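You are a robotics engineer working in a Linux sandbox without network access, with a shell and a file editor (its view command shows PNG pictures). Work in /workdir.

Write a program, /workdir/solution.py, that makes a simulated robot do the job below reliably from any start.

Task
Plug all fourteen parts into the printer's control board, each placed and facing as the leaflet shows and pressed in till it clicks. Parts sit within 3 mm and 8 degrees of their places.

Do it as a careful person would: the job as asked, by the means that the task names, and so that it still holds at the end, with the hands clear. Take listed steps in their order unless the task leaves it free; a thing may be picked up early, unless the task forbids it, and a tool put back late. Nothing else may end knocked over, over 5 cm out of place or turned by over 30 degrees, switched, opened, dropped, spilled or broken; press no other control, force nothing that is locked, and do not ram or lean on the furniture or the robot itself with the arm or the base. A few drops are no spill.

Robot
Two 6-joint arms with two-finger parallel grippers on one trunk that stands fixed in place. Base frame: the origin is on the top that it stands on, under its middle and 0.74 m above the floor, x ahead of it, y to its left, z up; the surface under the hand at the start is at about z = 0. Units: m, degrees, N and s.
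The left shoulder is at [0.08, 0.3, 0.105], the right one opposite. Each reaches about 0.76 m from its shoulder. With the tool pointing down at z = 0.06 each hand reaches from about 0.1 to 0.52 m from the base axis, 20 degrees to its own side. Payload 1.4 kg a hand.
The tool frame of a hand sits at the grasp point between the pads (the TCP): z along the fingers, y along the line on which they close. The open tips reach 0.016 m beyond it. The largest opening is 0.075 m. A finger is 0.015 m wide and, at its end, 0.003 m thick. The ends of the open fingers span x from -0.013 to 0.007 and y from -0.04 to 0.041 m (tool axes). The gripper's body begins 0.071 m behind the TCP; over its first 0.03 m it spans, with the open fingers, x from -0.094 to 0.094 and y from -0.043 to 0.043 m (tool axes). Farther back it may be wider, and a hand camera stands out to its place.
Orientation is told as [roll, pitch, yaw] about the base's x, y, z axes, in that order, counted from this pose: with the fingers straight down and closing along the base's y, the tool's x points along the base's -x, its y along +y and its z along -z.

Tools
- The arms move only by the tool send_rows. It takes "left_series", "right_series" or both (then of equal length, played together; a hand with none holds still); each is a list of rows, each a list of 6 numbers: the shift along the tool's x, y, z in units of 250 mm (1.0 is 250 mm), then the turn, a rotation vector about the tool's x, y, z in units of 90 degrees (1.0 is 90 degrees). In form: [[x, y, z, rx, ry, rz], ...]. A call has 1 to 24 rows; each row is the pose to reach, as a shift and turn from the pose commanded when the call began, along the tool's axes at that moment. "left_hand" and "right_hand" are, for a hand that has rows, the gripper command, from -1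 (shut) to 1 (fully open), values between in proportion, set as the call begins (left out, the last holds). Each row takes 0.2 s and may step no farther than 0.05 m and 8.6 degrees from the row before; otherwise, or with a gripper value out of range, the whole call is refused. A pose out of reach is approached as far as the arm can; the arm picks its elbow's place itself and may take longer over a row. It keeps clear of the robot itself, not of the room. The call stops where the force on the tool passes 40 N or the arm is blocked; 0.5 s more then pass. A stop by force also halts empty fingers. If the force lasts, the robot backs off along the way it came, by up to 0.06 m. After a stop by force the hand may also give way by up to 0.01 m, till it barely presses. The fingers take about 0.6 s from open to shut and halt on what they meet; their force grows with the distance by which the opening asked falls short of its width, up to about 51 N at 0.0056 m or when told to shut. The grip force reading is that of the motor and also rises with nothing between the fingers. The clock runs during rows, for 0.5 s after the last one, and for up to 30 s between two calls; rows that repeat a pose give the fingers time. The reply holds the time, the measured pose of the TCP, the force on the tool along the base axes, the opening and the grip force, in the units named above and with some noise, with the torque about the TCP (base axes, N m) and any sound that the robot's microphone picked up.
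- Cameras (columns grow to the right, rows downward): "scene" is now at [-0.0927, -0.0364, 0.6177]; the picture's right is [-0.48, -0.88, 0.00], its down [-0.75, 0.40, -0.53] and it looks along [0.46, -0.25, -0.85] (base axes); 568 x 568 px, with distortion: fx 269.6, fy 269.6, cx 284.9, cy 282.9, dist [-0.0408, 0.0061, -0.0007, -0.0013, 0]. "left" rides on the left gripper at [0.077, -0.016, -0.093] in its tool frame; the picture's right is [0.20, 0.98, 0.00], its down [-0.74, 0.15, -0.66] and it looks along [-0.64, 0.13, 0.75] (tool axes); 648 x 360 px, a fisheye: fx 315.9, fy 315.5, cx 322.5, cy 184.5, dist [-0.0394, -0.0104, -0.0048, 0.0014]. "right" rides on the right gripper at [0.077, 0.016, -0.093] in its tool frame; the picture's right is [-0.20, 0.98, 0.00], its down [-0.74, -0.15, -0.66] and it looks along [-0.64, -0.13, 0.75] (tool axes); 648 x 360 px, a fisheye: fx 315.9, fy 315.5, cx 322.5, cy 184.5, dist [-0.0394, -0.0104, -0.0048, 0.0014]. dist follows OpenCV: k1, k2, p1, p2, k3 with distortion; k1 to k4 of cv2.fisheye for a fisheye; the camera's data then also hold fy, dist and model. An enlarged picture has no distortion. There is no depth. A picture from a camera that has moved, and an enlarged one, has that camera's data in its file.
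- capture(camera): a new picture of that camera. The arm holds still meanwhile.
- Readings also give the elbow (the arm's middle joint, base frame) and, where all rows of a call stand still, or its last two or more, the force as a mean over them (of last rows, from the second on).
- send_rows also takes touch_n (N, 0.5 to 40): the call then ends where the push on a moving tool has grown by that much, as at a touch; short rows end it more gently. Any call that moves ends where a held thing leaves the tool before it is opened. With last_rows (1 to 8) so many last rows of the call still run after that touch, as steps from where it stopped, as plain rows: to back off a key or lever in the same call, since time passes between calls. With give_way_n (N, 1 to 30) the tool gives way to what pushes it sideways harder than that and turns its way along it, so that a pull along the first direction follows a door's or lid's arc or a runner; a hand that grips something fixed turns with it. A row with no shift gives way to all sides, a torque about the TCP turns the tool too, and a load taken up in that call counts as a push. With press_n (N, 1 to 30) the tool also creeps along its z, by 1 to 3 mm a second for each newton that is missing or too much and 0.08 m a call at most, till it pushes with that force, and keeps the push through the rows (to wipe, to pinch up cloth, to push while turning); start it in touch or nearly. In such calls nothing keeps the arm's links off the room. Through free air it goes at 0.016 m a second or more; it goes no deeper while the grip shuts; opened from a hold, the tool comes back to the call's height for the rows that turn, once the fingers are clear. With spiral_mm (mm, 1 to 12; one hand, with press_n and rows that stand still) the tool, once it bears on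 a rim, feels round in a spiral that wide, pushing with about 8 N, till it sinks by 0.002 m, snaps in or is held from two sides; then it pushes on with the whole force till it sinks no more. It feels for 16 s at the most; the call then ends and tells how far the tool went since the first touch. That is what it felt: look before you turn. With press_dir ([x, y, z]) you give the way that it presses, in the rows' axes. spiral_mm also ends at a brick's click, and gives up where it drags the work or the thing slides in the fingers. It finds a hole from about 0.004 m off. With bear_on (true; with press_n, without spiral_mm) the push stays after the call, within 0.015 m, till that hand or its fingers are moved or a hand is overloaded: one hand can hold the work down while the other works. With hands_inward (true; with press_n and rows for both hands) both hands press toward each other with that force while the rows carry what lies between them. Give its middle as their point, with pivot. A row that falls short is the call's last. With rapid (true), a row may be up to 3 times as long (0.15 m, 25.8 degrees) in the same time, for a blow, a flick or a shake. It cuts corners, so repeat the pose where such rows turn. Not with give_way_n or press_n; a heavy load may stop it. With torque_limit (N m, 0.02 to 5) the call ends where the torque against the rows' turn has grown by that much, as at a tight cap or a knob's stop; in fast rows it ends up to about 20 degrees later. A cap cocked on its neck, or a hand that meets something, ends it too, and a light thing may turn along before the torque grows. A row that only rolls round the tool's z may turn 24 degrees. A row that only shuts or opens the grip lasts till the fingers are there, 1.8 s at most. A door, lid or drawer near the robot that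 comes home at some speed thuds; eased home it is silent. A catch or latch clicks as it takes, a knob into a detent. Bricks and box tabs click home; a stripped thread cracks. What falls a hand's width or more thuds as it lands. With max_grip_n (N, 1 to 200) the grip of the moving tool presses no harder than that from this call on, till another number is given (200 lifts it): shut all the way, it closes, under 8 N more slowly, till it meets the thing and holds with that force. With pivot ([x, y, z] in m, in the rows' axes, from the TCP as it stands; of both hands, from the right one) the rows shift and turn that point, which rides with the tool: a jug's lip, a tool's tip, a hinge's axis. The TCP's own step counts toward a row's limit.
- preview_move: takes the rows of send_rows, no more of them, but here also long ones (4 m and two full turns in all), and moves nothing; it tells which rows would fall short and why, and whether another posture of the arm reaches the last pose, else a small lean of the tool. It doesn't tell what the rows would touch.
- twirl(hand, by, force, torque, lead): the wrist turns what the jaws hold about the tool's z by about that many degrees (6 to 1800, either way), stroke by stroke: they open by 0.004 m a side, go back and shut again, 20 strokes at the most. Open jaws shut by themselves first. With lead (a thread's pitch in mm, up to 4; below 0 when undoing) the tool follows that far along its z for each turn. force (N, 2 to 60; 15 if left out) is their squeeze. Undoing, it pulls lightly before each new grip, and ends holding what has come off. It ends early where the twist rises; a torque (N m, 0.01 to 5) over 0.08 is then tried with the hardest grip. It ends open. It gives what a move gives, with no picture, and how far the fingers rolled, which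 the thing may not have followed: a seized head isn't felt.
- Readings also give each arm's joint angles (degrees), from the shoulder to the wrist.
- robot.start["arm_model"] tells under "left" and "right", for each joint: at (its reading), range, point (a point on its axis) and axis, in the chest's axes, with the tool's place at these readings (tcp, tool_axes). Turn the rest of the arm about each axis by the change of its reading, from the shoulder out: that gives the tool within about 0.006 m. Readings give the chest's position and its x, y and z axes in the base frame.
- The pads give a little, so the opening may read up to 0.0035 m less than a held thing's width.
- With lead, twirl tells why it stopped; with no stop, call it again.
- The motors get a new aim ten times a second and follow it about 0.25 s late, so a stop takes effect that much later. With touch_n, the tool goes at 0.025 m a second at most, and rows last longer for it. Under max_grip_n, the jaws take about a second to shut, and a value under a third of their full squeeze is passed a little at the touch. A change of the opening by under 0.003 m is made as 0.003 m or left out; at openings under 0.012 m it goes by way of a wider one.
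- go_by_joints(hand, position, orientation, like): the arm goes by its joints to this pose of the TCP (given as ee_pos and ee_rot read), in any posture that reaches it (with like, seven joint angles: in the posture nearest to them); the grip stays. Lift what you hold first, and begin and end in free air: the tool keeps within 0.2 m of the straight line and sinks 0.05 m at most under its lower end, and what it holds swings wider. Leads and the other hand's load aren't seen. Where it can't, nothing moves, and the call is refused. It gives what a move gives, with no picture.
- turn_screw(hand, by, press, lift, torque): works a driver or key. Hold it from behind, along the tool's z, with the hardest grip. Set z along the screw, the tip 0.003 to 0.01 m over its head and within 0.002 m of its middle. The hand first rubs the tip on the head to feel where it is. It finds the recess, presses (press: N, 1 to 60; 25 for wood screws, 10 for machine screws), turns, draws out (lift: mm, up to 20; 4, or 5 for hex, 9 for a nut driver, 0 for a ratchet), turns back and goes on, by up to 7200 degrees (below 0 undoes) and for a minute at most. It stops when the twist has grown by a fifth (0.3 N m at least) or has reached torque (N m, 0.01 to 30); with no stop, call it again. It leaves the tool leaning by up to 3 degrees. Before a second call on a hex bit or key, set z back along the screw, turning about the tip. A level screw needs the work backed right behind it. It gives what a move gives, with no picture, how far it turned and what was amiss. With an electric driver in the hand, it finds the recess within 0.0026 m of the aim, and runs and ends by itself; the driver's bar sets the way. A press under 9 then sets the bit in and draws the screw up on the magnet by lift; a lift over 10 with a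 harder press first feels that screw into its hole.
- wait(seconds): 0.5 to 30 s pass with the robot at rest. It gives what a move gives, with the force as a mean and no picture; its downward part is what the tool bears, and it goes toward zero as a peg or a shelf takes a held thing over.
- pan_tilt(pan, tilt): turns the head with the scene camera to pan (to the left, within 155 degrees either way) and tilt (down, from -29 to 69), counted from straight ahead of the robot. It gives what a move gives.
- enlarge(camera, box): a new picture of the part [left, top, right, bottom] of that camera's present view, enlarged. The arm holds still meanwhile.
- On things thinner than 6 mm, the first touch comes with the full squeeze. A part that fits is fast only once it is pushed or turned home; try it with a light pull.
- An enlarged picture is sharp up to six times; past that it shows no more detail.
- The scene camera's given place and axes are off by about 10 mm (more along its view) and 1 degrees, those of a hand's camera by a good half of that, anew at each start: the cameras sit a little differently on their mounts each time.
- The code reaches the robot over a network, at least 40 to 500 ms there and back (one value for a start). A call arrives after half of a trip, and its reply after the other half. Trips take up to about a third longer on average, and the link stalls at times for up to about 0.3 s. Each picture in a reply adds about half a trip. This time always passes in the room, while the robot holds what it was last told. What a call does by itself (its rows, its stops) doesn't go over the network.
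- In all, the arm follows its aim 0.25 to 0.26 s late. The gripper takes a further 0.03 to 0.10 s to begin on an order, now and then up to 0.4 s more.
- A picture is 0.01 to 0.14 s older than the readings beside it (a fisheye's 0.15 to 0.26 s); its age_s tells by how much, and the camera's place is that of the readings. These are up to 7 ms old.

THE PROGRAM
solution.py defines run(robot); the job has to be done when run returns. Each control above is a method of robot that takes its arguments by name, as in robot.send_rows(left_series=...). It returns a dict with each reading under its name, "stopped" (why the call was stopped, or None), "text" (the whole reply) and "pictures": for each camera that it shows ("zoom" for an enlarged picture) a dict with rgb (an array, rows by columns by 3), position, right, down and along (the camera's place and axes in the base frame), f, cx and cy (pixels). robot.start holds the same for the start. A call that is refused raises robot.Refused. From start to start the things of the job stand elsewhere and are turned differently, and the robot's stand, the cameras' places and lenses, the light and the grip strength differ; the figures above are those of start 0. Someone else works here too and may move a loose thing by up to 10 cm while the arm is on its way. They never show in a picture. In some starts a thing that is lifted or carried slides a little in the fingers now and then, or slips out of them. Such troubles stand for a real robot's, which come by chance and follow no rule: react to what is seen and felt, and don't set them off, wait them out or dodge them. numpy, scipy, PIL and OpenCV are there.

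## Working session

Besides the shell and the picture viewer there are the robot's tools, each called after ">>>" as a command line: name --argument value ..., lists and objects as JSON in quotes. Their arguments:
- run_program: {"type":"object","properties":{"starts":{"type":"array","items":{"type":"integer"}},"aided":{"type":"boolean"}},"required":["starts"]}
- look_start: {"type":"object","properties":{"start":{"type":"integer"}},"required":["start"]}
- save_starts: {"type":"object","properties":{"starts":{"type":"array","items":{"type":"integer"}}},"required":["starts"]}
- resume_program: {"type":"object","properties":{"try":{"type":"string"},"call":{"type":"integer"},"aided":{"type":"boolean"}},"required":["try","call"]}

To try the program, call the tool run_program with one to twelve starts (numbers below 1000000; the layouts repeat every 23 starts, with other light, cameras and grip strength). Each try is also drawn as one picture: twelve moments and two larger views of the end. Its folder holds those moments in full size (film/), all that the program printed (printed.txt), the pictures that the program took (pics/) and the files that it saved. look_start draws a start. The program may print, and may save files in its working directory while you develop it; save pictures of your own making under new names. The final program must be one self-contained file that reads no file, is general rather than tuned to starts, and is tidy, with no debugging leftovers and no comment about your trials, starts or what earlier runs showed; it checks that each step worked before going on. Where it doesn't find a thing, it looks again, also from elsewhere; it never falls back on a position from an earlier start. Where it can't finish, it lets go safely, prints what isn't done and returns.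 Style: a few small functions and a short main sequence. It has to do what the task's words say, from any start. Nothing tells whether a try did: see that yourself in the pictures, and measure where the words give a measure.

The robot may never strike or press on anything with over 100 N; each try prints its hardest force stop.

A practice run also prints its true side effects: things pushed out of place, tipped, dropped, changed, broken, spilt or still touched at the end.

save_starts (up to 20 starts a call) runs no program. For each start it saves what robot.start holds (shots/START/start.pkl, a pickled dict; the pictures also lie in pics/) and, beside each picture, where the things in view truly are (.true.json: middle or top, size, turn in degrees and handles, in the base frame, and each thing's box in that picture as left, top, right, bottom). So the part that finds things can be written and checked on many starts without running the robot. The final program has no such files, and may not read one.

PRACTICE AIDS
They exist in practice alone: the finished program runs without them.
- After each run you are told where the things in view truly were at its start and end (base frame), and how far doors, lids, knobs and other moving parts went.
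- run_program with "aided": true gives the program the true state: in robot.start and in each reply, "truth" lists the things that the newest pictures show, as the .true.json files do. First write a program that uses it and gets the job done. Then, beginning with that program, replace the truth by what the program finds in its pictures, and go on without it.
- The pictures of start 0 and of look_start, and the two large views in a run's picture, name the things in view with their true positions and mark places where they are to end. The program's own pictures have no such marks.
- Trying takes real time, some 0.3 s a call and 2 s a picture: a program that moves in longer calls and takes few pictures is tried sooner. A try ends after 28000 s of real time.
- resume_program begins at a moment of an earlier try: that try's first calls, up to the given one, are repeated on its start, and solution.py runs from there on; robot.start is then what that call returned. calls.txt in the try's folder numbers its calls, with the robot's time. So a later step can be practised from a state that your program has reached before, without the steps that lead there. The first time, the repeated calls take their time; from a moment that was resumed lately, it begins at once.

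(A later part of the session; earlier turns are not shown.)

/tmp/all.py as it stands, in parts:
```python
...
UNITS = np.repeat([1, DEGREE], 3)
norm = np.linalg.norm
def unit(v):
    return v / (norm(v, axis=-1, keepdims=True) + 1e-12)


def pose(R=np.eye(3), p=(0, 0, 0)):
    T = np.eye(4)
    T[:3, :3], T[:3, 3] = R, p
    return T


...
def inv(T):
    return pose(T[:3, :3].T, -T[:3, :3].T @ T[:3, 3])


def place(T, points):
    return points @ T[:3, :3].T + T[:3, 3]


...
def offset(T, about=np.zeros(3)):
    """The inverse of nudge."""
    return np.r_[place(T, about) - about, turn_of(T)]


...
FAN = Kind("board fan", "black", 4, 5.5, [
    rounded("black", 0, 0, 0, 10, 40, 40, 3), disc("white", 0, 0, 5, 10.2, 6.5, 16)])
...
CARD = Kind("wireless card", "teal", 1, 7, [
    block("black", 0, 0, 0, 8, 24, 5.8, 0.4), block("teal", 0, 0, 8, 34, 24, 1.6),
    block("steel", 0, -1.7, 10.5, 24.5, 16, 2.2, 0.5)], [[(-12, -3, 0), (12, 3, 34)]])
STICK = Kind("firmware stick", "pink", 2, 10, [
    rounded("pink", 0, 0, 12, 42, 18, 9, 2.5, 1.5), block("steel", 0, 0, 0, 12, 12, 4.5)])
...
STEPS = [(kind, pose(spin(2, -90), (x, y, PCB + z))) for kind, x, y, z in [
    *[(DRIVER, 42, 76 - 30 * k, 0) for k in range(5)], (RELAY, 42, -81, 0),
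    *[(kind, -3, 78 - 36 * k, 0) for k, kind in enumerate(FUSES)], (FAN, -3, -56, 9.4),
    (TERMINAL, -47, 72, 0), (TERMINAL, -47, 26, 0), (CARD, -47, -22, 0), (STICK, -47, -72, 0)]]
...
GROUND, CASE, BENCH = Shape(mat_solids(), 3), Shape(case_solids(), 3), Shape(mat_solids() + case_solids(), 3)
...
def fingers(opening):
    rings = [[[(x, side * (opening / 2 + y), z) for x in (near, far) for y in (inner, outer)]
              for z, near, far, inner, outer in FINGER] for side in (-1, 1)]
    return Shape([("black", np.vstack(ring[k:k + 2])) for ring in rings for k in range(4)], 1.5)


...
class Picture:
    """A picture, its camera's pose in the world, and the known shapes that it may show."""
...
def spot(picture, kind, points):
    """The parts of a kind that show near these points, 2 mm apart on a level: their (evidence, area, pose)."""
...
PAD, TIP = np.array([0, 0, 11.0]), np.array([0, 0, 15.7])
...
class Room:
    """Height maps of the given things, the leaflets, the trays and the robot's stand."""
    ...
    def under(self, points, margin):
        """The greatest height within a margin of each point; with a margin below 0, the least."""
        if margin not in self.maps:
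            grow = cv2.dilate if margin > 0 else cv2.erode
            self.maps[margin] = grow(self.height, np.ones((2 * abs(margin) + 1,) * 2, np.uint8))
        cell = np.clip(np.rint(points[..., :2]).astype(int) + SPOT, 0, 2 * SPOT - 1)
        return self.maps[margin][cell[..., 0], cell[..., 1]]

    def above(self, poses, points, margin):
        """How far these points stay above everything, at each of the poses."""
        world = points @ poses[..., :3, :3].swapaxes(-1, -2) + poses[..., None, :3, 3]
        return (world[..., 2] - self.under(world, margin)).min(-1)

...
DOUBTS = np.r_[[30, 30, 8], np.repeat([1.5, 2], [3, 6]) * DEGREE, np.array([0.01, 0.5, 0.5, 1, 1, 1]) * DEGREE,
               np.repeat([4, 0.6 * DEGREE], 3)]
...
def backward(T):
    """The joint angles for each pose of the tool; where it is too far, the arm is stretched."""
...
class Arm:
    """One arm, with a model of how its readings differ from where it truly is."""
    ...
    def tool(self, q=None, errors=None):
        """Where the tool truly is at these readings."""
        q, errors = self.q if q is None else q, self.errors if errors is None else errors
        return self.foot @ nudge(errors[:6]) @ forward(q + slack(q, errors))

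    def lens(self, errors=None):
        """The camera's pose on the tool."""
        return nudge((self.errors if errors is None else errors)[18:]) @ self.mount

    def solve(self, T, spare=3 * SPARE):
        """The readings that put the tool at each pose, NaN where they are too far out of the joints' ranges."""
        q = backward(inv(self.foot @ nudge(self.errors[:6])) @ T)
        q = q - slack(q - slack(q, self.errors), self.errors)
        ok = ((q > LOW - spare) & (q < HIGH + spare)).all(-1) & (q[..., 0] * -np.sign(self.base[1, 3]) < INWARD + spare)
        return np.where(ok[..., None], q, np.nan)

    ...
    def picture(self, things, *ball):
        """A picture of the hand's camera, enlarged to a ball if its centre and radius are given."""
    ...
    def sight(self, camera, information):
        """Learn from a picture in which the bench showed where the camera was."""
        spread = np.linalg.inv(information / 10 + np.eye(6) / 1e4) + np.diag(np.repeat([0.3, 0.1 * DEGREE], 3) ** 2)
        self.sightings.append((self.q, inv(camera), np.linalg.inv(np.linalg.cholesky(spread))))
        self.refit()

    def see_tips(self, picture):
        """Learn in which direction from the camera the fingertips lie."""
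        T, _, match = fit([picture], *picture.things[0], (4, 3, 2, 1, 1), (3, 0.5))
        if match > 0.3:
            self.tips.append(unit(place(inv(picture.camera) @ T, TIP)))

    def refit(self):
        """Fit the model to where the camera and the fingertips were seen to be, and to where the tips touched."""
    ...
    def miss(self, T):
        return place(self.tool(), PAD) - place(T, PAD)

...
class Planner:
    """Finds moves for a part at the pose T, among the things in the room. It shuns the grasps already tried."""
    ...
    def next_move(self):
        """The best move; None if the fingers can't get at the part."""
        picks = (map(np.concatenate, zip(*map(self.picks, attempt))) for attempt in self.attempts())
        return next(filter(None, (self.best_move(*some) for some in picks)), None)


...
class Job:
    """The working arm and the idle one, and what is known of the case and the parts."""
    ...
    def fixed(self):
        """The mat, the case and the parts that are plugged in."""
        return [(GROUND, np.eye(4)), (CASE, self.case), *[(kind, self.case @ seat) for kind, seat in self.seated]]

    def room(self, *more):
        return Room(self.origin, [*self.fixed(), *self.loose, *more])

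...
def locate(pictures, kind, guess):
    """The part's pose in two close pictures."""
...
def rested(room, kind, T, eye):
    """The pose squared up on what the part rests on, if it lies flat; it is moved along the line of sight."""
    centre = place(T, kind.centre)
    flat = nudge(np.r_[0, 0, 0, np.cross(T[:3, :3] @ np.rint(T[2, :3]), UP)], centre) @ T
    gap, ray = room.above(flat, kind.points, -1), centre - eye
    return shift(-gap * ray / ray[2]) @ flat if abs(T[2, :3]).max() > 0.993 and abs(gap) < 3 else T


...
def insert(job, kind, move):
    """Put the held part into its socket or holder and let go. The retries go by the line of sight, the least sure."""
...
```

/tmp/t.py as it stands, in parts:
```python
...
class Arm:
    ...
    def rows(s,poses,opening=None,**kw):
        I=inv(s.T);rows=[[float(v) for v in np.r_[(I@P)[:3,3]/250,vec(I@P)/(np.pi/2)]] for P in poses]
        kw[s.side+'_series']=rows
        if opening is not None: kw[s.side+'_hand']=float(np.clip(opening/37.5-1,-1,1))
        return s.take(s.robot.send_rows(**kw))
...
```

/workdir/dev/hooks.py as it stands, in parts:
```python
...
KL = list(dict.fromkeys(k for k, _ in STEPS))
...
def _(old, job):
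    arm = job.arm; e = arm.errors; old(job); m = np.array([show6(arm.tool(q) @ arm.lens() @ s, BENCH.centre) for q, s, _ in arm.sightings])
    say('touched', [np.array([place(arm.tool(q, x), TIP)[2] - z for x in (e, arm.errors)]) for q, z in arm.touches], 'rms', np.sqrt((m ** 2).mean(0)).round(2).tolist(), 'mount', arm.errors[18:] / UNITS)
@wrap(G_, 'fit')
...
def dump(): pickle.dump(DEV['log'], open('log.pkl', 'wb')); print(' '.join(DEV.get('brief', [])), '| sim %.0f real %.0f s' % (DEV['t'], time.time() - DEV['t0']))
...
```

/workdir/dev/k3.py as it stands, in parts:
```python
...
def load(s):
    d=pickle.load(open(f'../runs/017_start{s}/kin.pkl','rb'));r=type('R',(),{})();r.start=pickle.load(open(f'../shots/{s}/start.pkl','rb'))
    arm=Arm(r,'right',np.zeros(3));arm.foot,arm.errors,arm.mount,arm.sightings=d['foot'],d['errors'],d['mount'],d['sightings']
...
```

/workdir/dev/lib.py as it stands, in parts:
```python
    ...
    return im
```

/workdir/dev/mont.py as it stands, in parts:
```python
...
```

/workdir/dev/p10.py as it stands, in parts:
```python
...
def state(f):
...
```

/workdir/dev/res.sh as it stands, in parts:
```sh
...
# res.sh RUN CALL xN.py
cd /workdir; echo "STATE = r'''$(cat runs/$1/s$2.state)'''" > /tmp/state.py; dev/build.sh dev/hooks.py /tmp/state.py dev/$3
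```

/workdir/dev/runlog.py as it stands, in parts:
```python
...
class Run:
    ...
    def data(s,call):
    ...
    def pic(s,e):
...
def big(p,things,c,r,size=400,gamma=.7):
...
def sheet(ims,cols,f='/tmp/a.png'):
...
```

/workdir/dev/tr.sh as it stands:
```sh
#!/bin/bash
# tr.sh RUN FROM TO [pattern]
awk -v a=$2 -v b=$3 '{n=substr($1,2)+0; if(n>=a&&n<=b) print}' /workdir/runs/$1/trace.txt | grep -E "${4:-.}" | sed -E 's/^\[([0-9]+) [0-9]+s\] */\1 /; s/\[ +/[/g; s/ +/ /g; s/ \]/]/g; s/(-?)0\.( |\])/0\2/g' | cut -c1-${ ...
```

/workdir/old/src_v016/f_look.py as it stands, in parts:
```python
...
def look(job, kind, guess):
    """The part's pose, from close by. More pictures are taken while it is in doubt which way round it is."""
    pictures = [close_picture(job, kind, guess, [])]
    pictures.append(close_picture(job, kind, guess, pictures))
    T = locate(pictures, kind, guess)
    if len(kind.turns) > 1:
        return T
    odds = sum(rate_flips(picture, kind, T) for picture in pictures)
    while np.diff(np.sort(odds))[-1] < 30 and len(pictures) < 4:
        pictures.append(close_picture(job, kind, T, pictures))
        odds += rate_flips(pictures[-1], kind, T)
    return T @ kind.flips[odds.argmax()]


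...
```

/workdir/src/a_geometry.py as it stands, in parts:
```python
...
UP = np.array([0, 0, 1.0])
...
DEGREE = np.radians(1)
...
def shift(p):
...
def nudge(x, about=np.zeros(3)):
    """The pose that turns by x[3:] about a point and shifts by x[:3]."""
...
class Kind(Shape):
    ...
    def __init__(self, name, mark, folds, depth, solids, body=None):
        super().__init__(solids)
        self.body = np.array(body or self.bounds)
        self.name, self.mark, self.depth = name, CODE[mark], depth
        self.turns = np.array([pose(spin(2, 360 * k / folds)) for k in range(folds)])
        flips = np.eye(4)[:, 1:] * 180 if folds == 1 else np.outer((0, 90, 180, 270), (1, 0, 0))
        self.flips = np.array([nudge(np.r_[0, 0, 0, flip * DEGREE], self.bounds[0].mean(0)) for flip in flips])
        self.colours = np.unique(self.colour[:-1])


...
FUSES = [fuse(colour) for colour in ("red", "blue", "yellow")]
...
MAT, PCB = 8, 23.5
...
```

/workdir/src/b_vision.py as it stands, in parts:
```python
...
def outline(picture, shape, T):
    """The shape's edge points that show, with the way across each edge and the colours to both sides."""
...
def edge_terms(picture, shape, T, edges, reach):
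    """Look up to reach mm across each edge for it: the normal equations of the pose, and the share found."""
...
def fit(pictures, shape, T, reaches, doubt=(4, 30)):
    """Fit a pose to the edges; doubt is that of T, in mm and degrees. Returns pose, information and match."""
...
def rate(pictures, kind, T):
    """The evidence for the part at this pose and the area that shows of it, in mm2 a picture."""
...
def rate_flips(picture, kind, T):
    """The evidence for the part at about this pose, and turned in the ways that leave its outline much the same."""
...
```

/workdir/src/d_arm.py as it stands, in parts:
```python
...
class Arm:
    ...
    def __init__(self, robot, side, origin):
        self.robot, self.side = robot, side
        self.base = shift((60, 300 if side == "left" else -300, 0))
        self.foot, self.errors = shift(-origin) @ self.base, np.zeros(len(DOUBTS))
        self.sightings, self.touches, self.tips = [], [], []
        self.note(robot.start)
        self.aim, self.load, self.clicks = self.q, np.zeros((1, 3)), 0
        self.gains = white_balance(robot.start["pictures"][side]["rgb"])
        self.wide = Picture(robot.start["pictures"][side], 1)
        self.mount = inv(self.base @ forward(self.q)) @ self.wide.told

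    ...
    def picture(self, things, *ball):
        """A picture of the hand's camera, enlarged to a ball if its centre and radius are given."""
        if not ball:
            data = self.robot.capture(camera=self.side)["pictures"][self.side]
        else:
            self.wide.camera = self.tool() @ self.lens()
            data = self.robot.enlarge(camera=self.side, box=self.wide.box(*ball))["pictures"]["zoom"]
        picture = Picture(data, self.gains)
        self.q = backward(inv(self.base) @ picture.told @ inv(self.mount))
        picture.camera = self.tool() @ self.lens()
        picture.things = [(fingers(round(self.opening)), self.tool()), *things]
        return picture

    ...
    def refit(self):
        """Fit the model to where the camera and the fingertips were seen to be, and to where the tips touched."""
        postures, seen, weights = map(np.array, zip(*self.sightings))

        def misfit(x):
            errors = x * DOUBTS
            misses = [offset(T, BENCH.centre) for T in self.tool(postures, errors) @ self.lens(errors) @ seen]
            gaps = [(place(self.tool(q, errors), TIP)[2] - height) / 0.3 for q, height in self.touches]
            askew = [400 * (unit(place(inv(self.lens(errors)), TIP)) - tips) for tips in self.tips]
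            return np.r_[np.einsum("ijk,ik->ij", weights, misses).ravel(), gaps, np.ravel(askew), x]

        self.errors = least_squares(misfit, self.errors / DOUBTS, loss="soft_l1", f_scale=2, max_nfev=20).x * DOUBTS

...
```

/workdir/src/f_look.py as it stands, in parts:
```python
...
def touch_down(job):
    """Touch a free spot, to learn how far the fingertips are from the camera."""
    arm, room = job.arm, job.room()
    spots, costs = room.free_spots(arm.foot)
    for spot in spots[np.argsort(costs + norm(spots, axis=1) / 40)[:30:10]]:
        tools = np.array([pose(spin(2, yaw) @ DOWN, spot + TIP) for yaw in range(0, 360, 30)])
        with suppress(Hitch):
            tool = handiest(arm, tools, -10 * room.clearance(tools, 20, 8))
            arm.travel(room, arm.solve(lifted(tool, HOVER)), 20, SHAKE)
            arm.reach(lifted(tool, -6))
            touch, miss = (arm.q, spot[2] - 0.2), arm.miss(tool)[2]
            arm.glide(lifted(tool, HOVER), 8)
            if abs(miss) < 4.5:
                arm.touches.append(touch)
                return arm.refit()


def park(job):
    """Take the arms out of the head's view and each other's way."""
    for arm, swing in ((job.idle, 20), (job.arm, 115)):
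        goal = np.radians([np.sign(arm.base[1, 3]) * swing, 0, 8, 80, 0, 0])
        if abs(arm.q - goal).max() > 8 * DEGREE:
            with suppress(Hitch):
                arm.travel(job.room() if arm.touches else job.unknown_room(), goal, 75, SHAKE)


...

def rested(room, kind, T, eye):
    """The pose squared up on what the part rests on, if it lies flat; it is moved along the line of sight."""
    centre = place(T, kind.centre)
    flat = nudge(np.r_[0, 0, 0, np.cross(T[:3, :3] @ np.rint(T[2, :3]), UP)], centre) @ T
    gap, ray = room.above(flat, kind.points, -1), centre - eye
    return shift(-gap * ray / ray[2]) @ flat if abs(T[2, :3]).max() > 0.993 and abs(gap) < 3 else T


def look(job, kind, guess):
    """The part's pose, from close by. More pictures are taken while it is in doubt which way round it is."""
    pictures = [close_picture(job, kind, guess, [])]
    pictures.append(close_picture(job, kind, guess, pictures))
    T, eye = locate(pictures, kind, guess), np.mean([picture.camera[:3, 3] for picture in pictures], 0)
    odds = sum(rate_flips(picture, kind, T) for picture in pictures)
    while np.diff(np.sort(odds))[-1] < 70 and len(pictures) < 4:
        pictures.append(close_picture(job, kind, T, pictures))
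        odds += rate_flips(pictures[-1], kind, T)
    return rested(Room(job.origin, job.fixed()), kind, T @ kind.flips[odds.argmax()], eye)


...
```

```bash
cd /workdir/dev; cat > /tmp/z2.py <<'E'
import sys,re;sys.path.insert(0,'/workdir/dev')
from p10 import *
out={}
for dname in sorted(glob.glob('/workdir/runs/03[78]_*')):
    name=os.path.basename(dname);r=Run(name)
    d,arm=state(sorted(glob.glob(r.dir+'/s*.state'),key=lambda f:int(f.split('/s')[-1][:-6]))[0]);room=Room(d['origin'],[(GROUND,np.eye(4)),(CASE,d['case'])])
    if not hasattr(arm,'tips'):
        arm.tips=[]
        for call in sorted(r.files)[8:12]:
            p=Picture(r.data(call),arm.gains)
            if p.fisheye: p.camera=arm.lens();p.things=[(fingers(75),np.eye(4))];arm.see_tips(p)
    rest={}
    for l in open(r.dir+'/trace.txt'):
        m=re.match(r'\[(\d+) .* look .* per ([-\d.]+).*rested \[([^\]]*)\]',l)
        if m and float(m[2])>.8: rest[int(m[1])]=np.array(m[3].split(),float)
    obs=[]
    for e in r.log:
        if e['what']=='look' and e['pictures'][-1]['call'] in rest and abs(e['T'][2,:3]).max()>.993 and KL[e['kind']] not in (CARD,STICK,FAN):
            k=KL[e['kind']];c=place(e['T'],k.centre);h=c[2]-room.above(e['T'],k.points,-1);c=c-rest[e['pictures'][-1]['call']]
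            if abs(h-c[2])>6.5: continue
            views=[]
            for p in e['pictures'][:2]:
                j=json.load(open(r.files[p['call']][:-3]+'json'));u,_,vt=np.linalg.svd(np.array([j['right'],j['down'],j['along']]).T)
                views.append((backward(inv(arm.base)@pose(u@vt,np.array(j['position'])*1000)@inv(arm.mount)),place(inv(p['camera']),c)))
            obs.append((views,h,c))
    out[name]=({k:v for k,v in vars(arm).items() if k!='wide'},obs)
pickle.dump(out,open('/tmp/obs.pkl','wb'))
E
python3 /tmp/z2.py; cat > /tmp/z3.py <<'E'
import sys;sys.path.insert(0,'/workdir/dev')
from lib import *
out=pickle.load(open('/tmp/obs.pkl','rb'))
def mk(d): a=Arm.__new__(Arm);vars(a).update(d);a.errors=a.errors.copy();a.touches=list(a.touches);return a
def tri(arm,views):
    A=np.zeros((3,3));b=np.zeros(3)
    for q,p in views:
        C=arm.tool(q)@arm.lens();u=C[:3,:3]@unit(p);M=np.eye(3)-np.outer(u,u);A+=M;b+=M@C[:3,3]
    return np.linalg.solve(A,b)
if __name__=='__main__':
  tot={0:[],1:[]}
  for name,(d,obs) in out.items():
    s=''
    for mode in (0,1):
        arm=mk(d)
        if mode==0: arm.tips=[]
        arm.refit();arm.refit();z=np.array([h-tri(arm,v)[2] for v,h,_ in obs]);tot[mode]+=list(z);s+=' | mean %4.1f sd %.1f max %.1f'%(z.mean(),z.std(),abs(z).max())
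    print(name,s,flush=True)
  for m,z in tot.items(): print(m,np.mean(z),np.std(z),np.percentile(np.abs(z),99))
E
python3 /tmp/z3.py
```

```text
037_start25  | mean  0.4 sd 0.7 max 1.8 | mean -0.2 sd 0.7 max 1.9
037_start27  | mean -1.6 sd 0.6 max 2.8 | mean -0.1 sd 0.7 max 1.5
037_start28  | mean  0.0 sd 0.8 max 2.0 | mean -0.4 sd 0.8 max 2.6
037_start30  | mean -0.5 sd 0.8 max 2.0 | mean -0.6 sd 0.8 max 2.1
037_start32  | mean -0.8 sd 0.6 max 2.2 | mean -0.8 sd 0.6 max 2.2
037_start33  | mean -1.5 sd 0.8 max 3.3 | mean -0.9 sd 1.0 max 3.2
037_start34  | mean -0.3 sd 0.7 max 1.5 | mean  1.4 sd 0.9 max 3.9
037_start41  | mean -1.0 sd 0.7 max 2.8 | mean -0.7 sd 0.7 max 2.6
037_start42  | mean -1.0 sd 1.0 max 2.9 | mean -1.0 sd 1.0 max 2.9
037_start46  | mean -1.6 sd 0.9 max 3.8 | mean -2.1 sd 1.0 max 4.5
037_start52  | mean  0.0 sd 1.0 max 2.2 | mean -1.6 sd 1.0 max 3.5
037_start61  | mean -1.2 sd 1.2 max 2.9 | mean  1.7 sd 1.3 max 4.4
038_start47  | mean -1.1 sd 0.7 max 2.2 | mean -1.0 sd 0.7 max 2.3
038_start49  | mean -1.1 sd 1.3 max 2.9 | mean -0.3 sd 1.4 max 3.2
038_start52  | mean  0.1 sd 0.9 max 2.4 | mean -1.4 sd 0.8 max 3.3
038_start54  | mean -1.2 sd 0.6 max 2.5 | mean -0.7 sd 0.6 max 1.9
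038_start58  | mean -0.0 sd 0.7 max 2.0 | mean  0.6 sd 0.7 max 2.4
038_start59  | mean -0.5 sd 0.7 max 1.9 | mean -0.1 sd 0.6 max 1.5
038_start60  | mean -0.8 sd 0.9 max 2.8 | mean -0.7 sd 0.9 max 2.6
038_start61  | mean -1.1 sd 1.0 max 3.0 | mean  2.1 sd 1.8 max 4.8
038_start62  | mean -0.6 sd 0.8 max 2.7 | mean  0.1 sd 0.9 max 2.0
038_start63  | mean -0.9 sd 0.9 max 2.9 | mean  0.4 sd 0.8 max 1.9
038_start64  | mean -1.3 sd 0.8 max 3.3 | mean -1.0 sd 0.8 max 3.0
038_start69  | mean -1.3 sd 0.7 max 3.5 | mean  0.4 sd 0.9 max 2.8
0 -0.7669064857916075 1.0268055818920392 2.9455334428397064
1 -0.35506395222605086 1.3236358147265075 4.170034888371192
```

```bash
cd /workdir; python3 - <<'E'
import glob,re,numpy as np
np.set_printoptions(precision=1,suppress=True,linewidth=200)
for run in ('032','037','038'):
    allz=[];allh=[];low=[];per=[]
    for f in sorted(glob.glob(f'runs/{run}_*/trace.txt')):
        z=[];h=[];lo=[];plan=''
        for l in open(f):
            if ' plan ' in l: plan=l
            if 'look ' in l and 'odds' in l: kind=l.split('look ')[1].split(' odds')[0]
            if 'press held' in l and 'clicks 1' in l and 'fuse' not in kind: z.append(float(re.search(r'z \[([^\]]*)\]',l)[1].split()[-1]))
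            if 'in hand' in l and 'PLUG' in plan and 'fuse' not in kind:
                v=np.array(re.search(r'\[([^\[\]]*)\] odds',l)[1].split(),float)
                if v.any(): h.append(v[:3])
                plan=''
            if 'fingers 0 ->' in l and 'fuse' in kind and ('LAY' in plan or 'UP' in plan):
                lo.append(float(re.search(r'miss \[([^\]]*)\]',l)[1].split()[2]))
        if len(z)>2: per.append((f[14:16],round(np.mean(z),1),round(np.mean(h,0)@[.81,0,.58],1),round(np.mean(lo),1) if lo else None))
        allz+=z;allh+=h;low+=lo
    h=np.array(allh);print(run,'seat z %.2f sd %.2f'%(np.mean(allz),np.std(allz)),'hand',h.mean(0),h.std(0),'low %.1f sd %.1f'%(np.mean(low),np.std(low)));print('   ',' '.join('%s:%s/%s/%s'%p for p in per))
E
```

```text
032 seat z 0.14 sd 0.81 hand [-0.3 -0.  -0.6] [1.  0.4 0.7] low 1.9 sd 0.8
    1/:-0.4/-0.2/1.8 13:0.2/-1.4/1.8 15:-0.4/-0.8/1.5 17:0.2/-0.5/2.0 18:-0.0/-0.3/1.6 3/:0.7/-1.2/2.2 6/:0.8/-0.2/1.9
037 seat z -0.15 sd 0.65 hand [-0.1  0.3 -0.4] [1.1 0.7 0.9] low 1.5 sd 0.9
    25:-0.1/0.2/1.1 27:0.2/-1.6/1.8 28:-0.5/-0.5/2.0 30:-0.6/0.1/0.6 32:0.2/-0.9/1.2 33:0.1/-0.9/2.0 34:0.3/-1.1/1.3 41:-0.1/0.2/1.1 42:-0.1/0.1/1.9 46:-0.5/1.0/1.9 52:-0.5/0.7/1.3 61:0.4/-2.6/None
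038 seat z -0.02 sd 0.59 hand [-0.4  0.3 -0.4] [0.8 0.2 0.5] low 1.6 sd 0.8
    47:-0.8/-0.7/2.1 49:0.1/-0.4/1.8 52:-0.6/0.2/1.0 54:-0.2/-0.7/1.6 58:0.4/-0.5/1.0 59:-0.2/-0.1/2.0 60:-0.0/-0.8/1.9 61:0.9/-0.5/1.5 62:0.2/-0.4/2.1 63:0.1/-0.6/1.5 64:-0.3/-0.5/1.4 69:0.4/-1.0/1.8
```

```bash
cd /workdir/dev; cat > /tmp/z4.py <<'E'
import sys;sys.path.insert(0,'/workdir/dev');sys.path.insert(0,'/tmp')
from z3 import *
def refit(self,heights,sd):
    postures, seen, weights = map(np.array, zip(*self.sightings))
    if heights: Q,P,H=map(np.array,zip(*heights))
    def misfit(x):
        errors = x * DOUBTS
        misses = [offset(T, BENCH.centre) for T in self.tool(postures, errors) @ self.lens(errors) @ seen]
        gaps = [(place(self.tool(q, errors), TIP)[2] - height) / 0.3 for q, height in self.touches]
        askew = [400 * (unit(place(inv(self.lens(errors)), TIP)) - tips) for tips in self.tips]
        hs=(((self.tool(Q,errors)@self.lens(errors))[:,2]*P).sum(1)-H)/sd if heights else []
        return np.r_[np.einsum("ijk,ik->ij", weights, misses).ravel(), gaps, np.ravel(askew),hs, x]
    self.errors = least_squares(misfit, self.errors / DOUBTS, loss="soft_l1", f_scale=2, max_nfev=20).x * DOUBTS
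    return misfit(self.errors/DOUBTS)
def rms(arm): 
    m=np.array([offset(arm.tool(q)@arm.lens()@s,BENCH.centre)/UNITS for q,s,_ in arm.sightings]);return np.sqrt((m**2).mean(0))[:3]
for name in ('038_start61','037_start61','038_start52','037_start46','037_start34','038_start49','038_start64'):
    d,obs=out[name];arm=mk(d);m0=refit(arm,[],1);r0=rms(arm);e0=arm.errors.copy();hs=[];z0=np.array([h-tri(arm,v)[2] for v,h,_ in obs]);z=[]
    rr=np.array([norm((c-arm.foot[:3,3])[:2]) for _,_,c in obs])
    for views,h,_ in obs:
        c=tri(arm,views);z.append(h-c[2])
        for q,p in views: hs.append((q,np.r_[place(inv(arm.tool(q)@arm.lens()),c),1],h))
        m=refit(arm,hs,1.0)
    z=np.array(z);zf=np.array([h-tri(arm,v)[2] for v,h,_ in obs])
    print(name,'before %.1f/%.1f r-slope %.1f online %.1f/%.1f max %.1f final %.1f/%.1f'%(z0.mean(),z0.std(),np.polyfit(rr/100,z0,1)[0],z.mean(),z.std(),abs(z).max(),zf.mean(),zf.std()),r0,rms(arm),'mount',(arm.errors-e0)[18:21].round(1),flush=True)
E
python3 /tmp/z4.py
```

```text
038_start61 before 2.1/1.8 r-slope 2.4 online 0.4/0.8 max 2.4 final 0.0/0.5 [0.29 0.46 0.26] [0.27 0.62 0.33] mount [ 0.4  0.  -0.8]
037_start61 before 1.7/1.3 r-slope 0.7 online 0.5/1.3 max 4.0 final 0.2/0.9 [0.3  0.41 0.22] [0.25 0.55 0.4 ] mount [ 0.4  0.  -0.9]
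038_start52 before -1.4/0.8 r-slope 0.1 online -0.6/1.0 max 2.6 final -0.3/0.8 [0.49 0.66 0.5 ] [0.57 0.6  0.57] mount [-0.3 -0.1  0.8]
037_start46 before -2.1/1.0 r-slope -0.8 online -0.7/0.9 max 2.0 final -0.2/0.8 [0.21 0.39 0.27] [0.31 0.44 0.58] mount [-0.2 -0.1  1. ]
037_start34 before 1.4/0.9 r-slope 1.0 online 0.2/0.8 max 2.9 final 0.1/0.6 [0.37 0.44 0.3 ] [0.39 0.5  0.22] mount [ 0.1  0.  -0.4]
038_start49 before -0.3/1.4 r-slope -0.9 online -0.1/1.1 max 2.5 final -0.0/0.8 [0.18 0.4  0.29] [0.26 0.48 0.51] mount [ 0.  -0.   0.1]
038_start64 before -1.0/0.8 r-slope -0.9 online -0.4/0.7 max 2.5 final -0.3/0.6 [0.34 0.49 0.45] [0.35 0.55 0.58] mount [-0.1 -0.1  0.4]
```

```bash
cd /workdir; sed -n '/^def likeness/,/^# -----/p' src/a_geometry.py | grep -v '^$'; sed -n '/^def best_poses/,/^def rate_flips/p' src/b_vision.py | grep -v '^$'; cd dev; cat > /tmp/l1.py <<'E'
import sys;sys.path.insert(0,'/workdir/dev')
from runlog import *
r=Run('038_start61');ims=[]
for e in r.log:
    if e['what']=='look' and e['pictures'][-1]['call'] in (748,839):
        k=KL[e['kind']]
        for pe in e['pictures']:
            p=r.pic(pe);T=fit([p],k,e['T'],(3,2,1.2,.6,.4))[0];s=[]
            for F in (T@k.flips)[[0,2]]:
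                ed=outline(p,k,F);m=edge_terms(p,k,F,ed,.6)[2];s.append('rate %.0f match %.2f n %d term %.0f'%(rate([p],k,F)[0],m,len(ed[0]),2*(m-.2)*len(ed[0])))
            print(p.call,s,rate_flips(p,k,e['T']).round());ims.append(big(p,[(k,T)],place(T,k.centre),22,300))
sheet(ims,4)
E
python3 /tmp/l1.py
```

```text
def likeness(rgb, light=0):
    """How well, from 0 to 1, each pixel goes with each of COLOURS. What is far darker than light counts as black."""
    ab = np.clip(chroma(rgb) * 40 + 80, 0, 159).astype(int)
    like = colour_table()[ab[..., 0], ab[..., 1], np.clip(np.sqrt(rgb.max(-1)) - 0.5, 0, 15).astype(int)]
    if light:
        dark = np.clip(4 - 6.5 * rgb.max(-1) / light, 0, 1) * (1 - like[..., CODE["pcb"]])
        like += dark[..., None] * (np.eye(len(COLOURS))[CODE["black"]] - like)
    return like
def white_balance(rgb):
    """The gains that make the room, which is mostly grey, neutral."""
    pixels = cv2.GaussianBlur(rgb.astype(np.float32), (0, 0), 1.5).reshape(-1, 3)
    ab = chroma(pixels[(pixels.max(1) > 50) & (pixels.max(1) < 245)])
    grey = np.array([0.03, -0.06])
    for reach in (0.2, 0.2, 0.12, 0.08, 0.05):
        grey = np.median(ab[norm(ab - grey, axis=1) < reach], 0)
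    return np.exp([-grey[0], 0, -grey[1]]).astype(np.float32)
# ---------------------------------------------------------------- shapes
def best_poses(pictures, kind, poses):
    """Fit each pose; the results as (evidence, area, pose), the best first."""
    rough = [fit(pictures, kind, T, (2.5, 1.5))[0] for T in poses]
    rough.sort(key=lambda T: -rate(pictures, kind, T)[0])
    fine = [fit(pictures, kind, T, (1.2, 0.6, 0.4))[0] for T in rough[:4]]
    return sorted([(*rate(pictures, kind, T), T) for T in fine], key=lambda result: -result[0])
def rate_flips(picture, kind, T):
743 ['rate 577 match 0.32 n 226 term 56', 'rate 414 match 0.15 n 246 term -27'] [632. 359. 395. 293.]
748 ['rate 344 match 0.25 n 266 term 27', 'rate 247 match 0.22 n 247 term 10'] [372. -13. 264. -19.]
834 ['rate 546 match 0.20 n 276 term 0', 'rate 414 match 0.10 n 287 term -57'] [536. 228. 313. 315.]
839 ['rate 599 match 0.19 n 232 term -3', 'rate 409 match 0.10 n 263 term -53'] [601. 349. 373. 437.]
```

View /tmp/a.png

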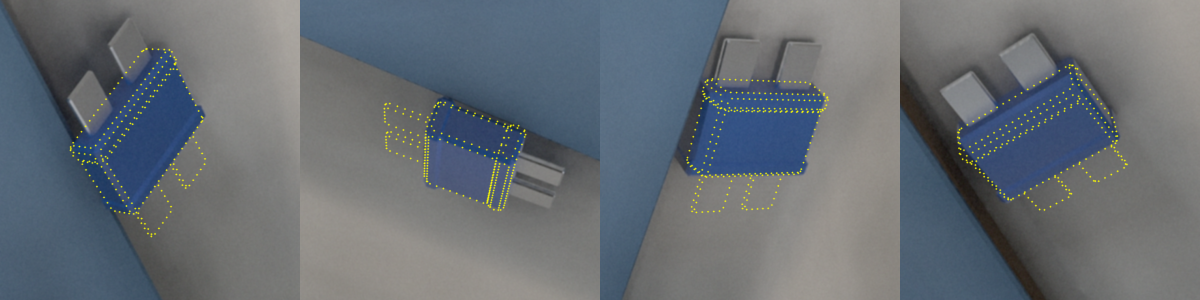

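```bash
cd /workdir; python3 - <<'E'
import sys;sys.path.insert(0,'/workdir/dev');from sub import *
sub(A,"""        self.flips = np.array([nudge(np.r_[0, 0, 0, flip * DEGREE], self.bounds[0].mean(0)) for flip in flips])
""","""        main = self.bounds[self.colour[:-1] == self.colour[0]].reshape(-1, 3)
        self.flips = np.array([nudge(np.r_[0, 0, 0, flip * DEGREE], (main.min(0) + main.max(0)) / 2) for flip in flips])
""")
sub(D,"        self.sightings, self.touches, self.tips = [], [], []\n","        self.sightings, self.tips, self.heights = [], [], []\n")
sub(D,'''        """Fit the model to where the camera and the fingertips were seen to be, and to where the tips touched."""
        postures, seen, weights = map(np.array, zip(*self.sightings))
''','''        """Fit the model to where the camera and the fingertips were seen, and to the heights of points by the tool."""
        postures, seen, weights = map(np.array, zip(*self.sightings))
        at, points, heights, doubts = np.split(np.reshape(self.heights, (-1, 11)), (6, 9, 10), axis=1)
''')
sub(D,'''            gaps = [(place(self.tool(q, errors), TIP)[2] - height) / 0.3 for q, height in self.touches]
''','''            rows = self.tool(at, errors)[:, 2]
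            gaps = ((rows[:, :3] * points).sum(1) + rows[:, 3] - heights[:, 0]) / doubts[:, 0]
''')
sub(D,'''        self.q = backward(inv(self.base) @ picture.told @ inv(self.mount))
''','''        self.q = picture.q = backward(inv(self.base) @ picture.told @ inv(self.mount))
''')
sub(F,'''            touch, miss = (arm.q, spot[2] - 0.2), arm.miss(tool)[2]
''','''            touch, miss = [*arm.q, *TIP, spot[2] - 0.2, 0.3], arm.miss(tool)[2]
''')
sub(F,"arm.touches.append(touch)","arm.heights.append(touch)")
sub(F,"job.room() if arm.touches else","job.room() if arm.heights else")
sub(F,'''def rested(room, kind, T, eye):
    """The pose squared up on what the part rests on, if it lies flat; it is moved along the line of sight."""
    centre = place(T, kind.centre)
    flat = nudge(np.r_[0, 0, 0, np.cross(T[:3, :3] @ np.rint(T[2, :3]), UP)], centre) @ T
    gap, ray = room.above(flat, kind.points, -1), centre - eye
    return shift(-gap * ray / ray[2]) @ flat if abs(T[2, :3]).max() > 0.993 and abs(gap) < 3 else T
''','''def rested(job, pictures, kind, T):
    """The pose moved along the line of sight onto what lies below. A part flat on the ground corrects the arm."""
    arm, room, centre = job.arm, Room(job.origin, job.fixed()), place(T, kind.centre)
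    flat = nudge(np.r_[0, 0, 0, np.cross(T[:3, :3] @ np.rint(T[2, :3]), UP)], centre) @ T
    gap, ray = room.above(flat, kind.points, -1), centre - np.mean([picture.camera[:3, 3] for picture in pictures], 0)
    if abs(T[2, :3]).max() < 0.993 or not -6 < gap < 3.5:
        flat, gap = T, min(room.above(T, kind.points, -3), 0)
    elif room.under(centre, 15) <= MAT:
        arm.heights += [[*p.q, *place(inv(arm.tool(p.q)), centre), centre[2] - gap, 1] for p in pictures]
        arm.refit()
    return shift(-gap * ray / ray[2]) @ flat
''')
sub(F,'''    T, eye = locate(pictures, kind, guess), np.mean([picture.camera[:3, 3] for picture in pictures], 0)
''','''    T = locate(pictures, kind, guess)
''')
sub(F,"    return rested(Room(job.origin, job.fixed()), kind, T @ kind.flips[odds.argmax()], eye)","    return rested(job, pictures[:2], kind, T @ kind.flips[odds.argmax()])")
sub('dev/hooks.py',"[np.array([place(arm.tool(q, x), TIP)[2] - z for x in (e, arm.errors)]) for q, z in arm.touches]","[np.array([place(arm.tool(np.array(h[:6]), x), TIP)[2] - h[9] for x in (e, arm.errors)]) for h in arm.heights]")
E
grep -n "touches" src/*.py dev/hooks.py; sed -n '/^class Shape/,/def cast/p' src/a_geometry.py | grep -n "colour\|bounds"; cd dev; cat > /tmp/l2.py <<'E'
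import sys;sys.path.insert(0,'/workdir/dev')
from runlog import *
leads=[]
for dname in sorted(glob.glob('/workdir/runs/03[78]_*'))[int(sys.argv[1])::2]:
    r=Run(os.path.basename(dname))
    for e in r.log:
        if e['what']=='look' and KL[e['kind']] in FUSES and len(e['pictures'])>=2:
            k=KL[e['kind']];ps=[r.pic(p) for p in e['pictures'][:2]]
            T=fit(ps,k,e['T'],(3,2,1.2,.6,.4))[0]
            if rate(ps,k,T)[0]<100: continue
            o=sum(rate_flips(p,k,T) for p in ps);lead=o[0]-o[1:].max();leads.append(lead)
            if lead<120: print(dname[-11:],ps[-1].call,k.name,place(T,k.centre).round(),T[2,:3].round(1),o.round(),flush=True)
print(len(leads),np.percentile(leads,[5,25,50]).round())
E
python3 /tmp/l2.py 0 > /tmp/o0 & python3 /tmp/l2.py 1 > /tmp/o1; wait; cat /tmp/o0 /tmp/o1
```

```text
19:        self.colour = np.array([CODE[c] for c, _ in solids] + [CODE["air"]])
21:        self.bounds = np.array([(v.min(0), v.max(0)) for v in self.corners])
22:        self.size = self.bounds[:, 1].max(0) - self.bounds[:, 0].min(0)
23:        self.centre = self.bounds[:, 0].min(0) + self.size / 2
037_start42 744 red fuse [ 36. 173.  21.] [-0.4  0.  -0.9] [515. 374. 466. 209.]
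038_start62 729 blue fuse [-170.  281.    3.] [-0. -1. -0.] [1143.  592. 1351.  518.]
118 [323. 408. 529.]
038_start59 670 blue fuse [-27. 347.   1.] [ 0.6 -0.8  0.2] [821. 241. 792. 298.]
038_start61 748 blue fuse [ 40. 336.   4.] [ 0.5  0.9 -0.1] [1002.  343. 1098.  387.]
038_start61 839 blue fuse [ 39. 342.  -1.] [-0.2 -1.   0. ] [1141.  716. 1172.  643.]
109 [240. 393. 522.]
```

```bash
cd /workdir/dev; cat > /tmp/l3.py <<'E'
import sys;sys.path.insert(0,'/workdir/dev')
from p10 import *
r=Run('038_start61');d,arm=state(r.dir+'/s739.state');arm.heights=[[*q,*TIP,h,.3] for q,h in arm.touches]
job=Job.__new__(Job);vars(job).update(d);job.arm=arm;job.seated=[(KL[k],T) for k,T in d['seated']];job.loose=[(KL[k],T) for k,T in d['loose'] if KL[k] is not FUSES[1]]
arm.can_visit=lambda tool,*a: True
e0=arm.errors.copy();h=arm.heights;arm.heights=[];arm.refit();print('no heights ok',abs(arm.errors-e0)[:3].max());arm.heights=h;arm.refit();print(abs((arm.errors-e0)/DOUBTS).max())
for e in r.log:
    if e['what']=='look' and e['pictures'][-1]['call'] in (748,779,799,819):
        k=KL[e['kind']];ps=[r.pic(p) for p in e['pictures'][:2]]
        for p in ps:
            p.q=backward(inv(arm.base)@p.told@inv(arm.mount));p.camera=arm.tool(p.q)@arm.lens();p.things[0]=(p.things[0][0],arm.tool(p.q))
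        T=locate(ps,k,e['guess']);o=sum(rate_flips(p,k,T) for p in ps);T=T@k.flips[o.argmax()];t=time.time();R=rested(job,ps,k,T);t=time.time()-t
        m=Planner(arm,job.room(),k,R,job.case@STEPS[7][1],[]).next_move()
        print(ps[-1].call,o.round(),place(T,k.centre),'->',place(R,k.centre),R[2,:3],R[0,2].round(2),len(arm.heights),'%.1fs'%t,m and ('xyz'[abs(m.hold[:3,1]).argmax()],place(m.hold,PAD),m.opening.round()))
E
python3 /tmp/l3.py; cd ..; for s in 49 47 52 64 60; do tail -1 runs/038_start$s/printed.txt | cut -c1-10; done >/dev/null; W=170 dev/tr.sh 038_start49 940 1330 'HITCH|plan|look|=====|text|shove|fingers 0' | head -60
```

```text
no heights ok 0.220021163140443
0.0003625449095525133
748 [ 999.  349. 1135.  388.] [ 33.82 336.38   2.62] -> [ 32.29 334.42   6.74] [ 0.47 -0.88 -0.  ] 1.0 1 0.0s ('z', array([ 4.19, -4.05,  9.45]), np.float64(28.0))
779 [1348.  616. 1117.  692.] [ 32.29 341.73  -2.11] -> [ 30.35 339.87   2.75] [-0.  1.  0.] 0.99 3 0.2s ('z', array([0.  , 3.  , 9.45]), np.float64(28.0))
799 [1095.  742.  951.  686.] [ 38.79 343.52   2.81] -> [ 38.19 343.2    3.97] [-0.13 -0.97  0.21] -0.98 3 0.0s ('z', array([-0.44, -4.98,  9.45]), np.float64(28.0))
819 [1270.  545. 1018.  636.] [ 31.2  343.42   2.76] -> [ 31.2  343.43   2.75] [-0.  1.  0.] 0.99 5 0.1s ('z', array([0.  , 3.  , 9.45]), np.float64(33.0))
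953 text: ['heard: snap']
960 ===== terminal block 11
969 look terminal block odds 1156 per 2.3 at [-140.2 -37.2 7.1] moved [2.2 -2.7 -7.6] up [-0.0, 1.0, 0.0] turned 62 rested [0 0.1 0.7] lead 166 in 2
997 plan 10s right LAY x lean 22 0 pad [0 6.9 9.3] width 22.0 open 43.1 to [55. -250.7 15.1] q [41. -8. 49. 71. 3. 95.]
1004 fingers 0 -> 0.0 miss [-2. -1.7 0.5] shift [2.8 3.1 3.3] F [1.0, 1.7, 0.9]
1006 HITCH the fingers didn't get the part
1021 shove terminal block [-115.2 -101.1 10.9] by [0 -140 0] q [39. -9. 50 65. 13. -52.]
1030 shoved, miss [-7. 4.5 0]
1033 text: ["stopped in row 6 (right hand): the arm was blocked (arm near the robot's body); the commanded pose is now the measured one"]
1033 HITCH stopped in row 6 (right hand): the arm was blocked (arm near the robot's body); the commanded pose is now the measured one
1052 look terminal block odds 1128 per 2.4 at [-119.6 -228.9 7.1] moved [-4.4 12.2 -3.8] up [-0.0, 1.0, -0.0] turned 169 rested [-0.8 -1. 2.1] lead 179 in 2
1055 shove terminal block [-119.6 -228.9 7.1] by [0 -90 0] q [-26. -11. 52. 68. 6. -71.]
1063 shoved, miss [3.2 2.1 -0.1]
1082 look terminal block odds 474 per 1.1 at [-128.5 -297.1 6.7] moved [-9. 21.8 -0.4] up [0.82, 0.53, 0.23] turned 115 rested [0 0.1 -0.1] lead 9 in 4
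1091 plan 3s right LAY z lean 15 35 pad [5. 0.2 9.3] width 18.6 open 32.6 to [84. -302.3 19.5] q [-81. -4. 44. 55. 13. 1.]
1097 fingers 0 -> 22.0 miss [-0.1 -0.3 -0.3] shift [0.1 -0.5 1.2] F [-1.4, -2.9, 2.8]
1099 HITCH the fingers didn't get the part
1116 look terminal block odds 1206 per 2.4 at [-153.5 -45.1 7.5] moved [-13.3 -7.9 0.4] up [0.0, 1.0, -0.0] turned 1 rested [-0.4 0.6 1.7] lead 107 in 2
1135 shove terminal block [-153.5 -45.1 7.5] by [-36.2 135.2 0] q [46. 9. 43. 74. 20 -65.]
1144 shoved, miss [1.4 4.6 -1.5]
1153 HITCH the part isn't there
1153 look terminal block odds -1154 per -3.3 at [-193. 105.5 -2.5] moved [-3.3 15.4 -9.9] up [-0.81, 0.15, 0.56] turned 153 rested [0 0 0]
1172 HITCH the part isn't there
1172 look terminal block odds -1145 per -3.3 at [-192.5 105.3 -2.3] moved [-2.8 15.2 -9.8] up [-0.77, 0.16, 0.62] turned 150 rested [0 0 0]
1195 look terminal block odds 967 per 2.3 at [-180.5 -13.4 8.] moved [1.8 -0.3 -6.2] up [-1.0, -0.03, -0.01] turned 101 rested [-0.1 0.1 0] lead 84 in 4
1224 plan 11s right LAY z lean 22 5 pad [-6. 0.4 9.3] width 18.6 open 39.7 to [-37. 135.3 19.] q [84. -3. 43. 68. 15. -72.]
1230 fingers 0 -> 22.1 miss [-0.4 -2.5 0.3] shift [0 -0.1 0.3] F [1.3, -1.7, 0.3]
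1232 HITCH the fingers didn't get the part
1252 look terminal block odds 933 per 1.9 at [-180.4 -17.4 7.1] moved [0.1 -4. -0.9] up [-0.0, 1.0, -0.0] turned 122 rested [0.4 0.3 1.] lead 174 in 2
1269 plan 4s right LAY z lean 20 20 pad [-3.2 0 9.3] width 18.6 open 32.6 to [55. -250.7 15.1] q [76. 5. 42. 63. 5. 11.]
1276 fingers 0 -> 18.0 miss [-0.2 -0.3 0.9] shift [0.5 0 0] F [0.4, 0.2, -0.2]
1293 look terminal block odds 1169 per 2.4 at [52.8 -259.2 15.1] moved [-2.2 0.8 0] up [0.0, 1.0, -0.0] turned 0 rested [0.1 0 -0.8] lead 108 in 2
1299 plan 2s right UP x lean 40 45 pad [0 0.7 9.9] width 22.0 open 36.0 to [54.7 -260.3 8.5] q [-46. 37. 7. 77. 26. 37.]
1305 fingers 0 -> 21.1 miss [-0.4 1.7 1.3] shift [0.5 -1. 0.3] F [-3.3, 4.5, 1.4]
1322 look terminal block odds 1030 per 2.3 at [55.7 -258.4 17.3] moved [0.3 1.2 -0.5] up [0.0, 0.0, 1.0] turned 5 rested [0.8 0 -1.2] lead 285 in 2
1325 plan 1s right PLUG x lean 0 0 pad [0 -3.1 16.3] width 22.0 open 36.0 to [-47.1 72.2 23.5] q [-32. 2. 33. 54. 0 104.]
```

```bash
cd /workdir; W=135 dev/tr.sh 038_start52 860 1010 'HITCH|plan|look|in hand|text|press|wiggle 4|dip' | head -32; echo; W=135 dev/tr.sh 038_start64 1030 1100 'HITCH|plan|look|in hand|text|press|wiggle 4|dip' | head -16; echo;  W=150 dev/tr.sh 038_start60 235 290 'HITCH|plan|look|fingers 0';  echo; W=150 dev/tr.sh 038_start69 855 905 'HITCH|plan|look|fingers 0'
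```

```text
860 dip miss [0.2 -0.4 -2.]
873 look yellow fuse odds 683 per 2.4 at [19.1 220.3 21.2] moved [3. 0.3 2.] up [0.01, 0.23, 0.97] turned 3 rested [0 0 0] lead 781 in 
876 plan 1s right PLUG x lean 0 0 pad [0 0 16.4] width 19.0 open 33.1 to [-1.6 6.2 23.5] q [34. 15. 18. 61. -3. 31.]
886 in hand [-0.6 0.5 -0.1 -0.5 0 0.3] odds 453 per 2.1
892 dip miss [-0.6 -0.5 0.8]
896 wiggle 4.5 [-0.2 -0.3 6.5] -> [2.5 0.2 5.4] turn [-0.2 -0.8 0.1]
903 press held z [5.4 5.2 4. 3.6 3.2 0.3 -0.6 3.1] xy [2.5 0.2] [0.5 0.5] F 30 open 17.7 clicks 0 None
906 in hand [-0.6 0.6 -0.1 -0.2 0.6 0.3] odds 484 per 2.2
909 dip miss [-0.3 0.2 0.8]
913 wiggle 4.5 [3.3 -1.7 5.3] -> [3.4 -1.8 5.1] turn [-0.2 -1.1 0.1]
917 in hand [-0.5 0.5 -0.1 -0.3 0.4 0.2] odds 473 per 2.1
922 dip miss [0.8 -0.3 -0.3]
926 wiggle 4.5 [1.1 -1.2 5.1] -> [1. -1.2 5.] turn [0 -0.5 0.3]
933 press held z [5. 4.9 4.6 4.4 3.4 0.9 -0.1 3.5] xy [1. -1.2] [-0.3 0.2] F 30 open 17.7 clicks 0 None
935 HITCH the part doesn't go in
959 look yellow fuse odds 669 per 2.2 at [22.3 219.6 19.9] moved [3.2 -0.7 -1.3] up [0.02, 0.89, 0.46] turned 49 rested [0 0 0] lead 93
962 plan 0s right UP x lean 18 40 pad [0 3.5 13.] width 19.0 open 33.0 to [14.7 220 9.9] q [29. 30 2. 76. 7. 23.]
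972 in hand [-0.1 0.6 -0.2 0.1 2.6 -0.3] odds 192 per 0.7
978 dip miss [0.5 -1.2 -2.9]
991 look yellow fuse odds 501 per 2.6 at [17.6 221. 20.1] moved [2. 1. 0.7] up [0.0, -0.0, 1.0] turned 5 rested [0.7 0.4 -1.4] lead 477
994 plan 1s right PLUG y lean 0 0 pad [-3. 0 16.4] width 5.4 open 19.4 to [-2.4 5.9 23.5] q [45. 13. 20 60 -3. -48.]
1004 in hand [0.7 -0.1 0.3 0.1 -0.7 0] odds 193 per 2.2
1010 dip miss [1.8 0.3 0.4]

1042 look terminal block odds 1023 per 2.1 at [-24.5 237.2 17.3] moved [0 -2.7 -0.5] up [-0.0, 0.0, 1.0] turned 5 rested [0.8 -0.1 -1.3
1045 plan 1s right PLUG x lean 0 0 pad [0 2.9 16.3] width 22.0 open 36.0 to [-45.7 26.4 23.5] q [55. -2. 38. 57. 2. -112.]
1056 in hand [-1.1 0.4 -0.7 -0.5 1.8 -0.4] odds 806 per 1.7
1062 dip miss [1.3 0.4 1.3]
1066 wiggle 4.5 [2. 2.1 7.3] -> [2.4 2.6 7.2] turn [0.7 -0.2 1.8]
1070 in hand [-1.2 0.4 -0.5 -0.7 2.3 -0.3] odds 811 per 1.8
1076 dip miss [2.6 3.9 1.5]
1080 wiggle 4.5 [3.3 5.2 7.2] -> [3.5 5.9 7.3] turn [1.5 0.9 1.1]
1084 in hand [-1.2 0.4 -0.5 -0.7 2.4 -0.3] odds 805 per 1.8
1090 dip miss [0.5 1.1 1.5]
1094 wiggle 4.5 [1. 2.8 7.5] -> [1.4 3.3 7.5] turn [0.8 0.3 1.2]
1097 HITCH the part doesn't go in

244 look stepper driver odds 984 per 2.1 at [136.9 -84.1 15.5] moved [0.5 0.4 -0.3] up [1.0, -0.0, -0.0] turned 2 rested [-0.2 0 0.3] lead 966 in 2
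249 plan 2s right UP y lean 45 40 pad [0 0 7.8] width 20.4 open 34.4 to [-65.2 -220.2 8.6] q [-36. 30 5. 68. 44. -109.]
255 fingers 0 -> 19.1 miss [-1.6 0.7 2.6] shift [0.2 -0.2 0] F [0.7, 0.6, 1.5]
258 HITCH stopped in row 11 (right hand): the held thing left the tool; the commanded pose is now the measured one
277 look stepper driver odds 906 per 1.9 at [110.2 302. 15.5] moved [4.9 2.4 -4.7] up [1.0, 0.0, 0.0] turned 2 rested [0.3 0.4 -0.7] lead 1004 in 2
282 plan 1s right UP y lean 40 40 pad [2.7 0 10.3] width 20.4 open 34.4 to [-65.4 -220.3 9.2] q [47. 12. 30 16. -24. 32.]
288 fingers 0 -> 19.1 miss [0.1 -0.6 0.5] shift [0.2 -0.2 0.1] F [0.5, 0.7, 0.8]

870 look yellow fuse odds 299 per 1.8 at [97.8 -120.3 12.7] moved [20.8 -20.7 -25.5] up [0.83, 0.2, 0.52] turned 22 rested [-1.1 -3.7 -2.3] lead 72 in
873 plan 1s right UP y lean 26 35 pad [1.6 0 16.9] width 5.4 open 19.4 to [15. 270 9.9] q [-10 15. 28. 40 -26. -74.]
880 fingers 0 -> 0.0 miss [-1.7 0.3 4.3] shift [1. 0 0.5] F [-1.5, 0.6, 1.4]
882 HITCH the fingers didn't get the part
900 look yellow fuse odds 719 per 2.4 at [99.2 -121.3 10.7] moved [1.3 -1. -2.] up [0.0, -1.0, 0.0] turned 105 rested [0 0 -0.1] lead 918 in 2
```

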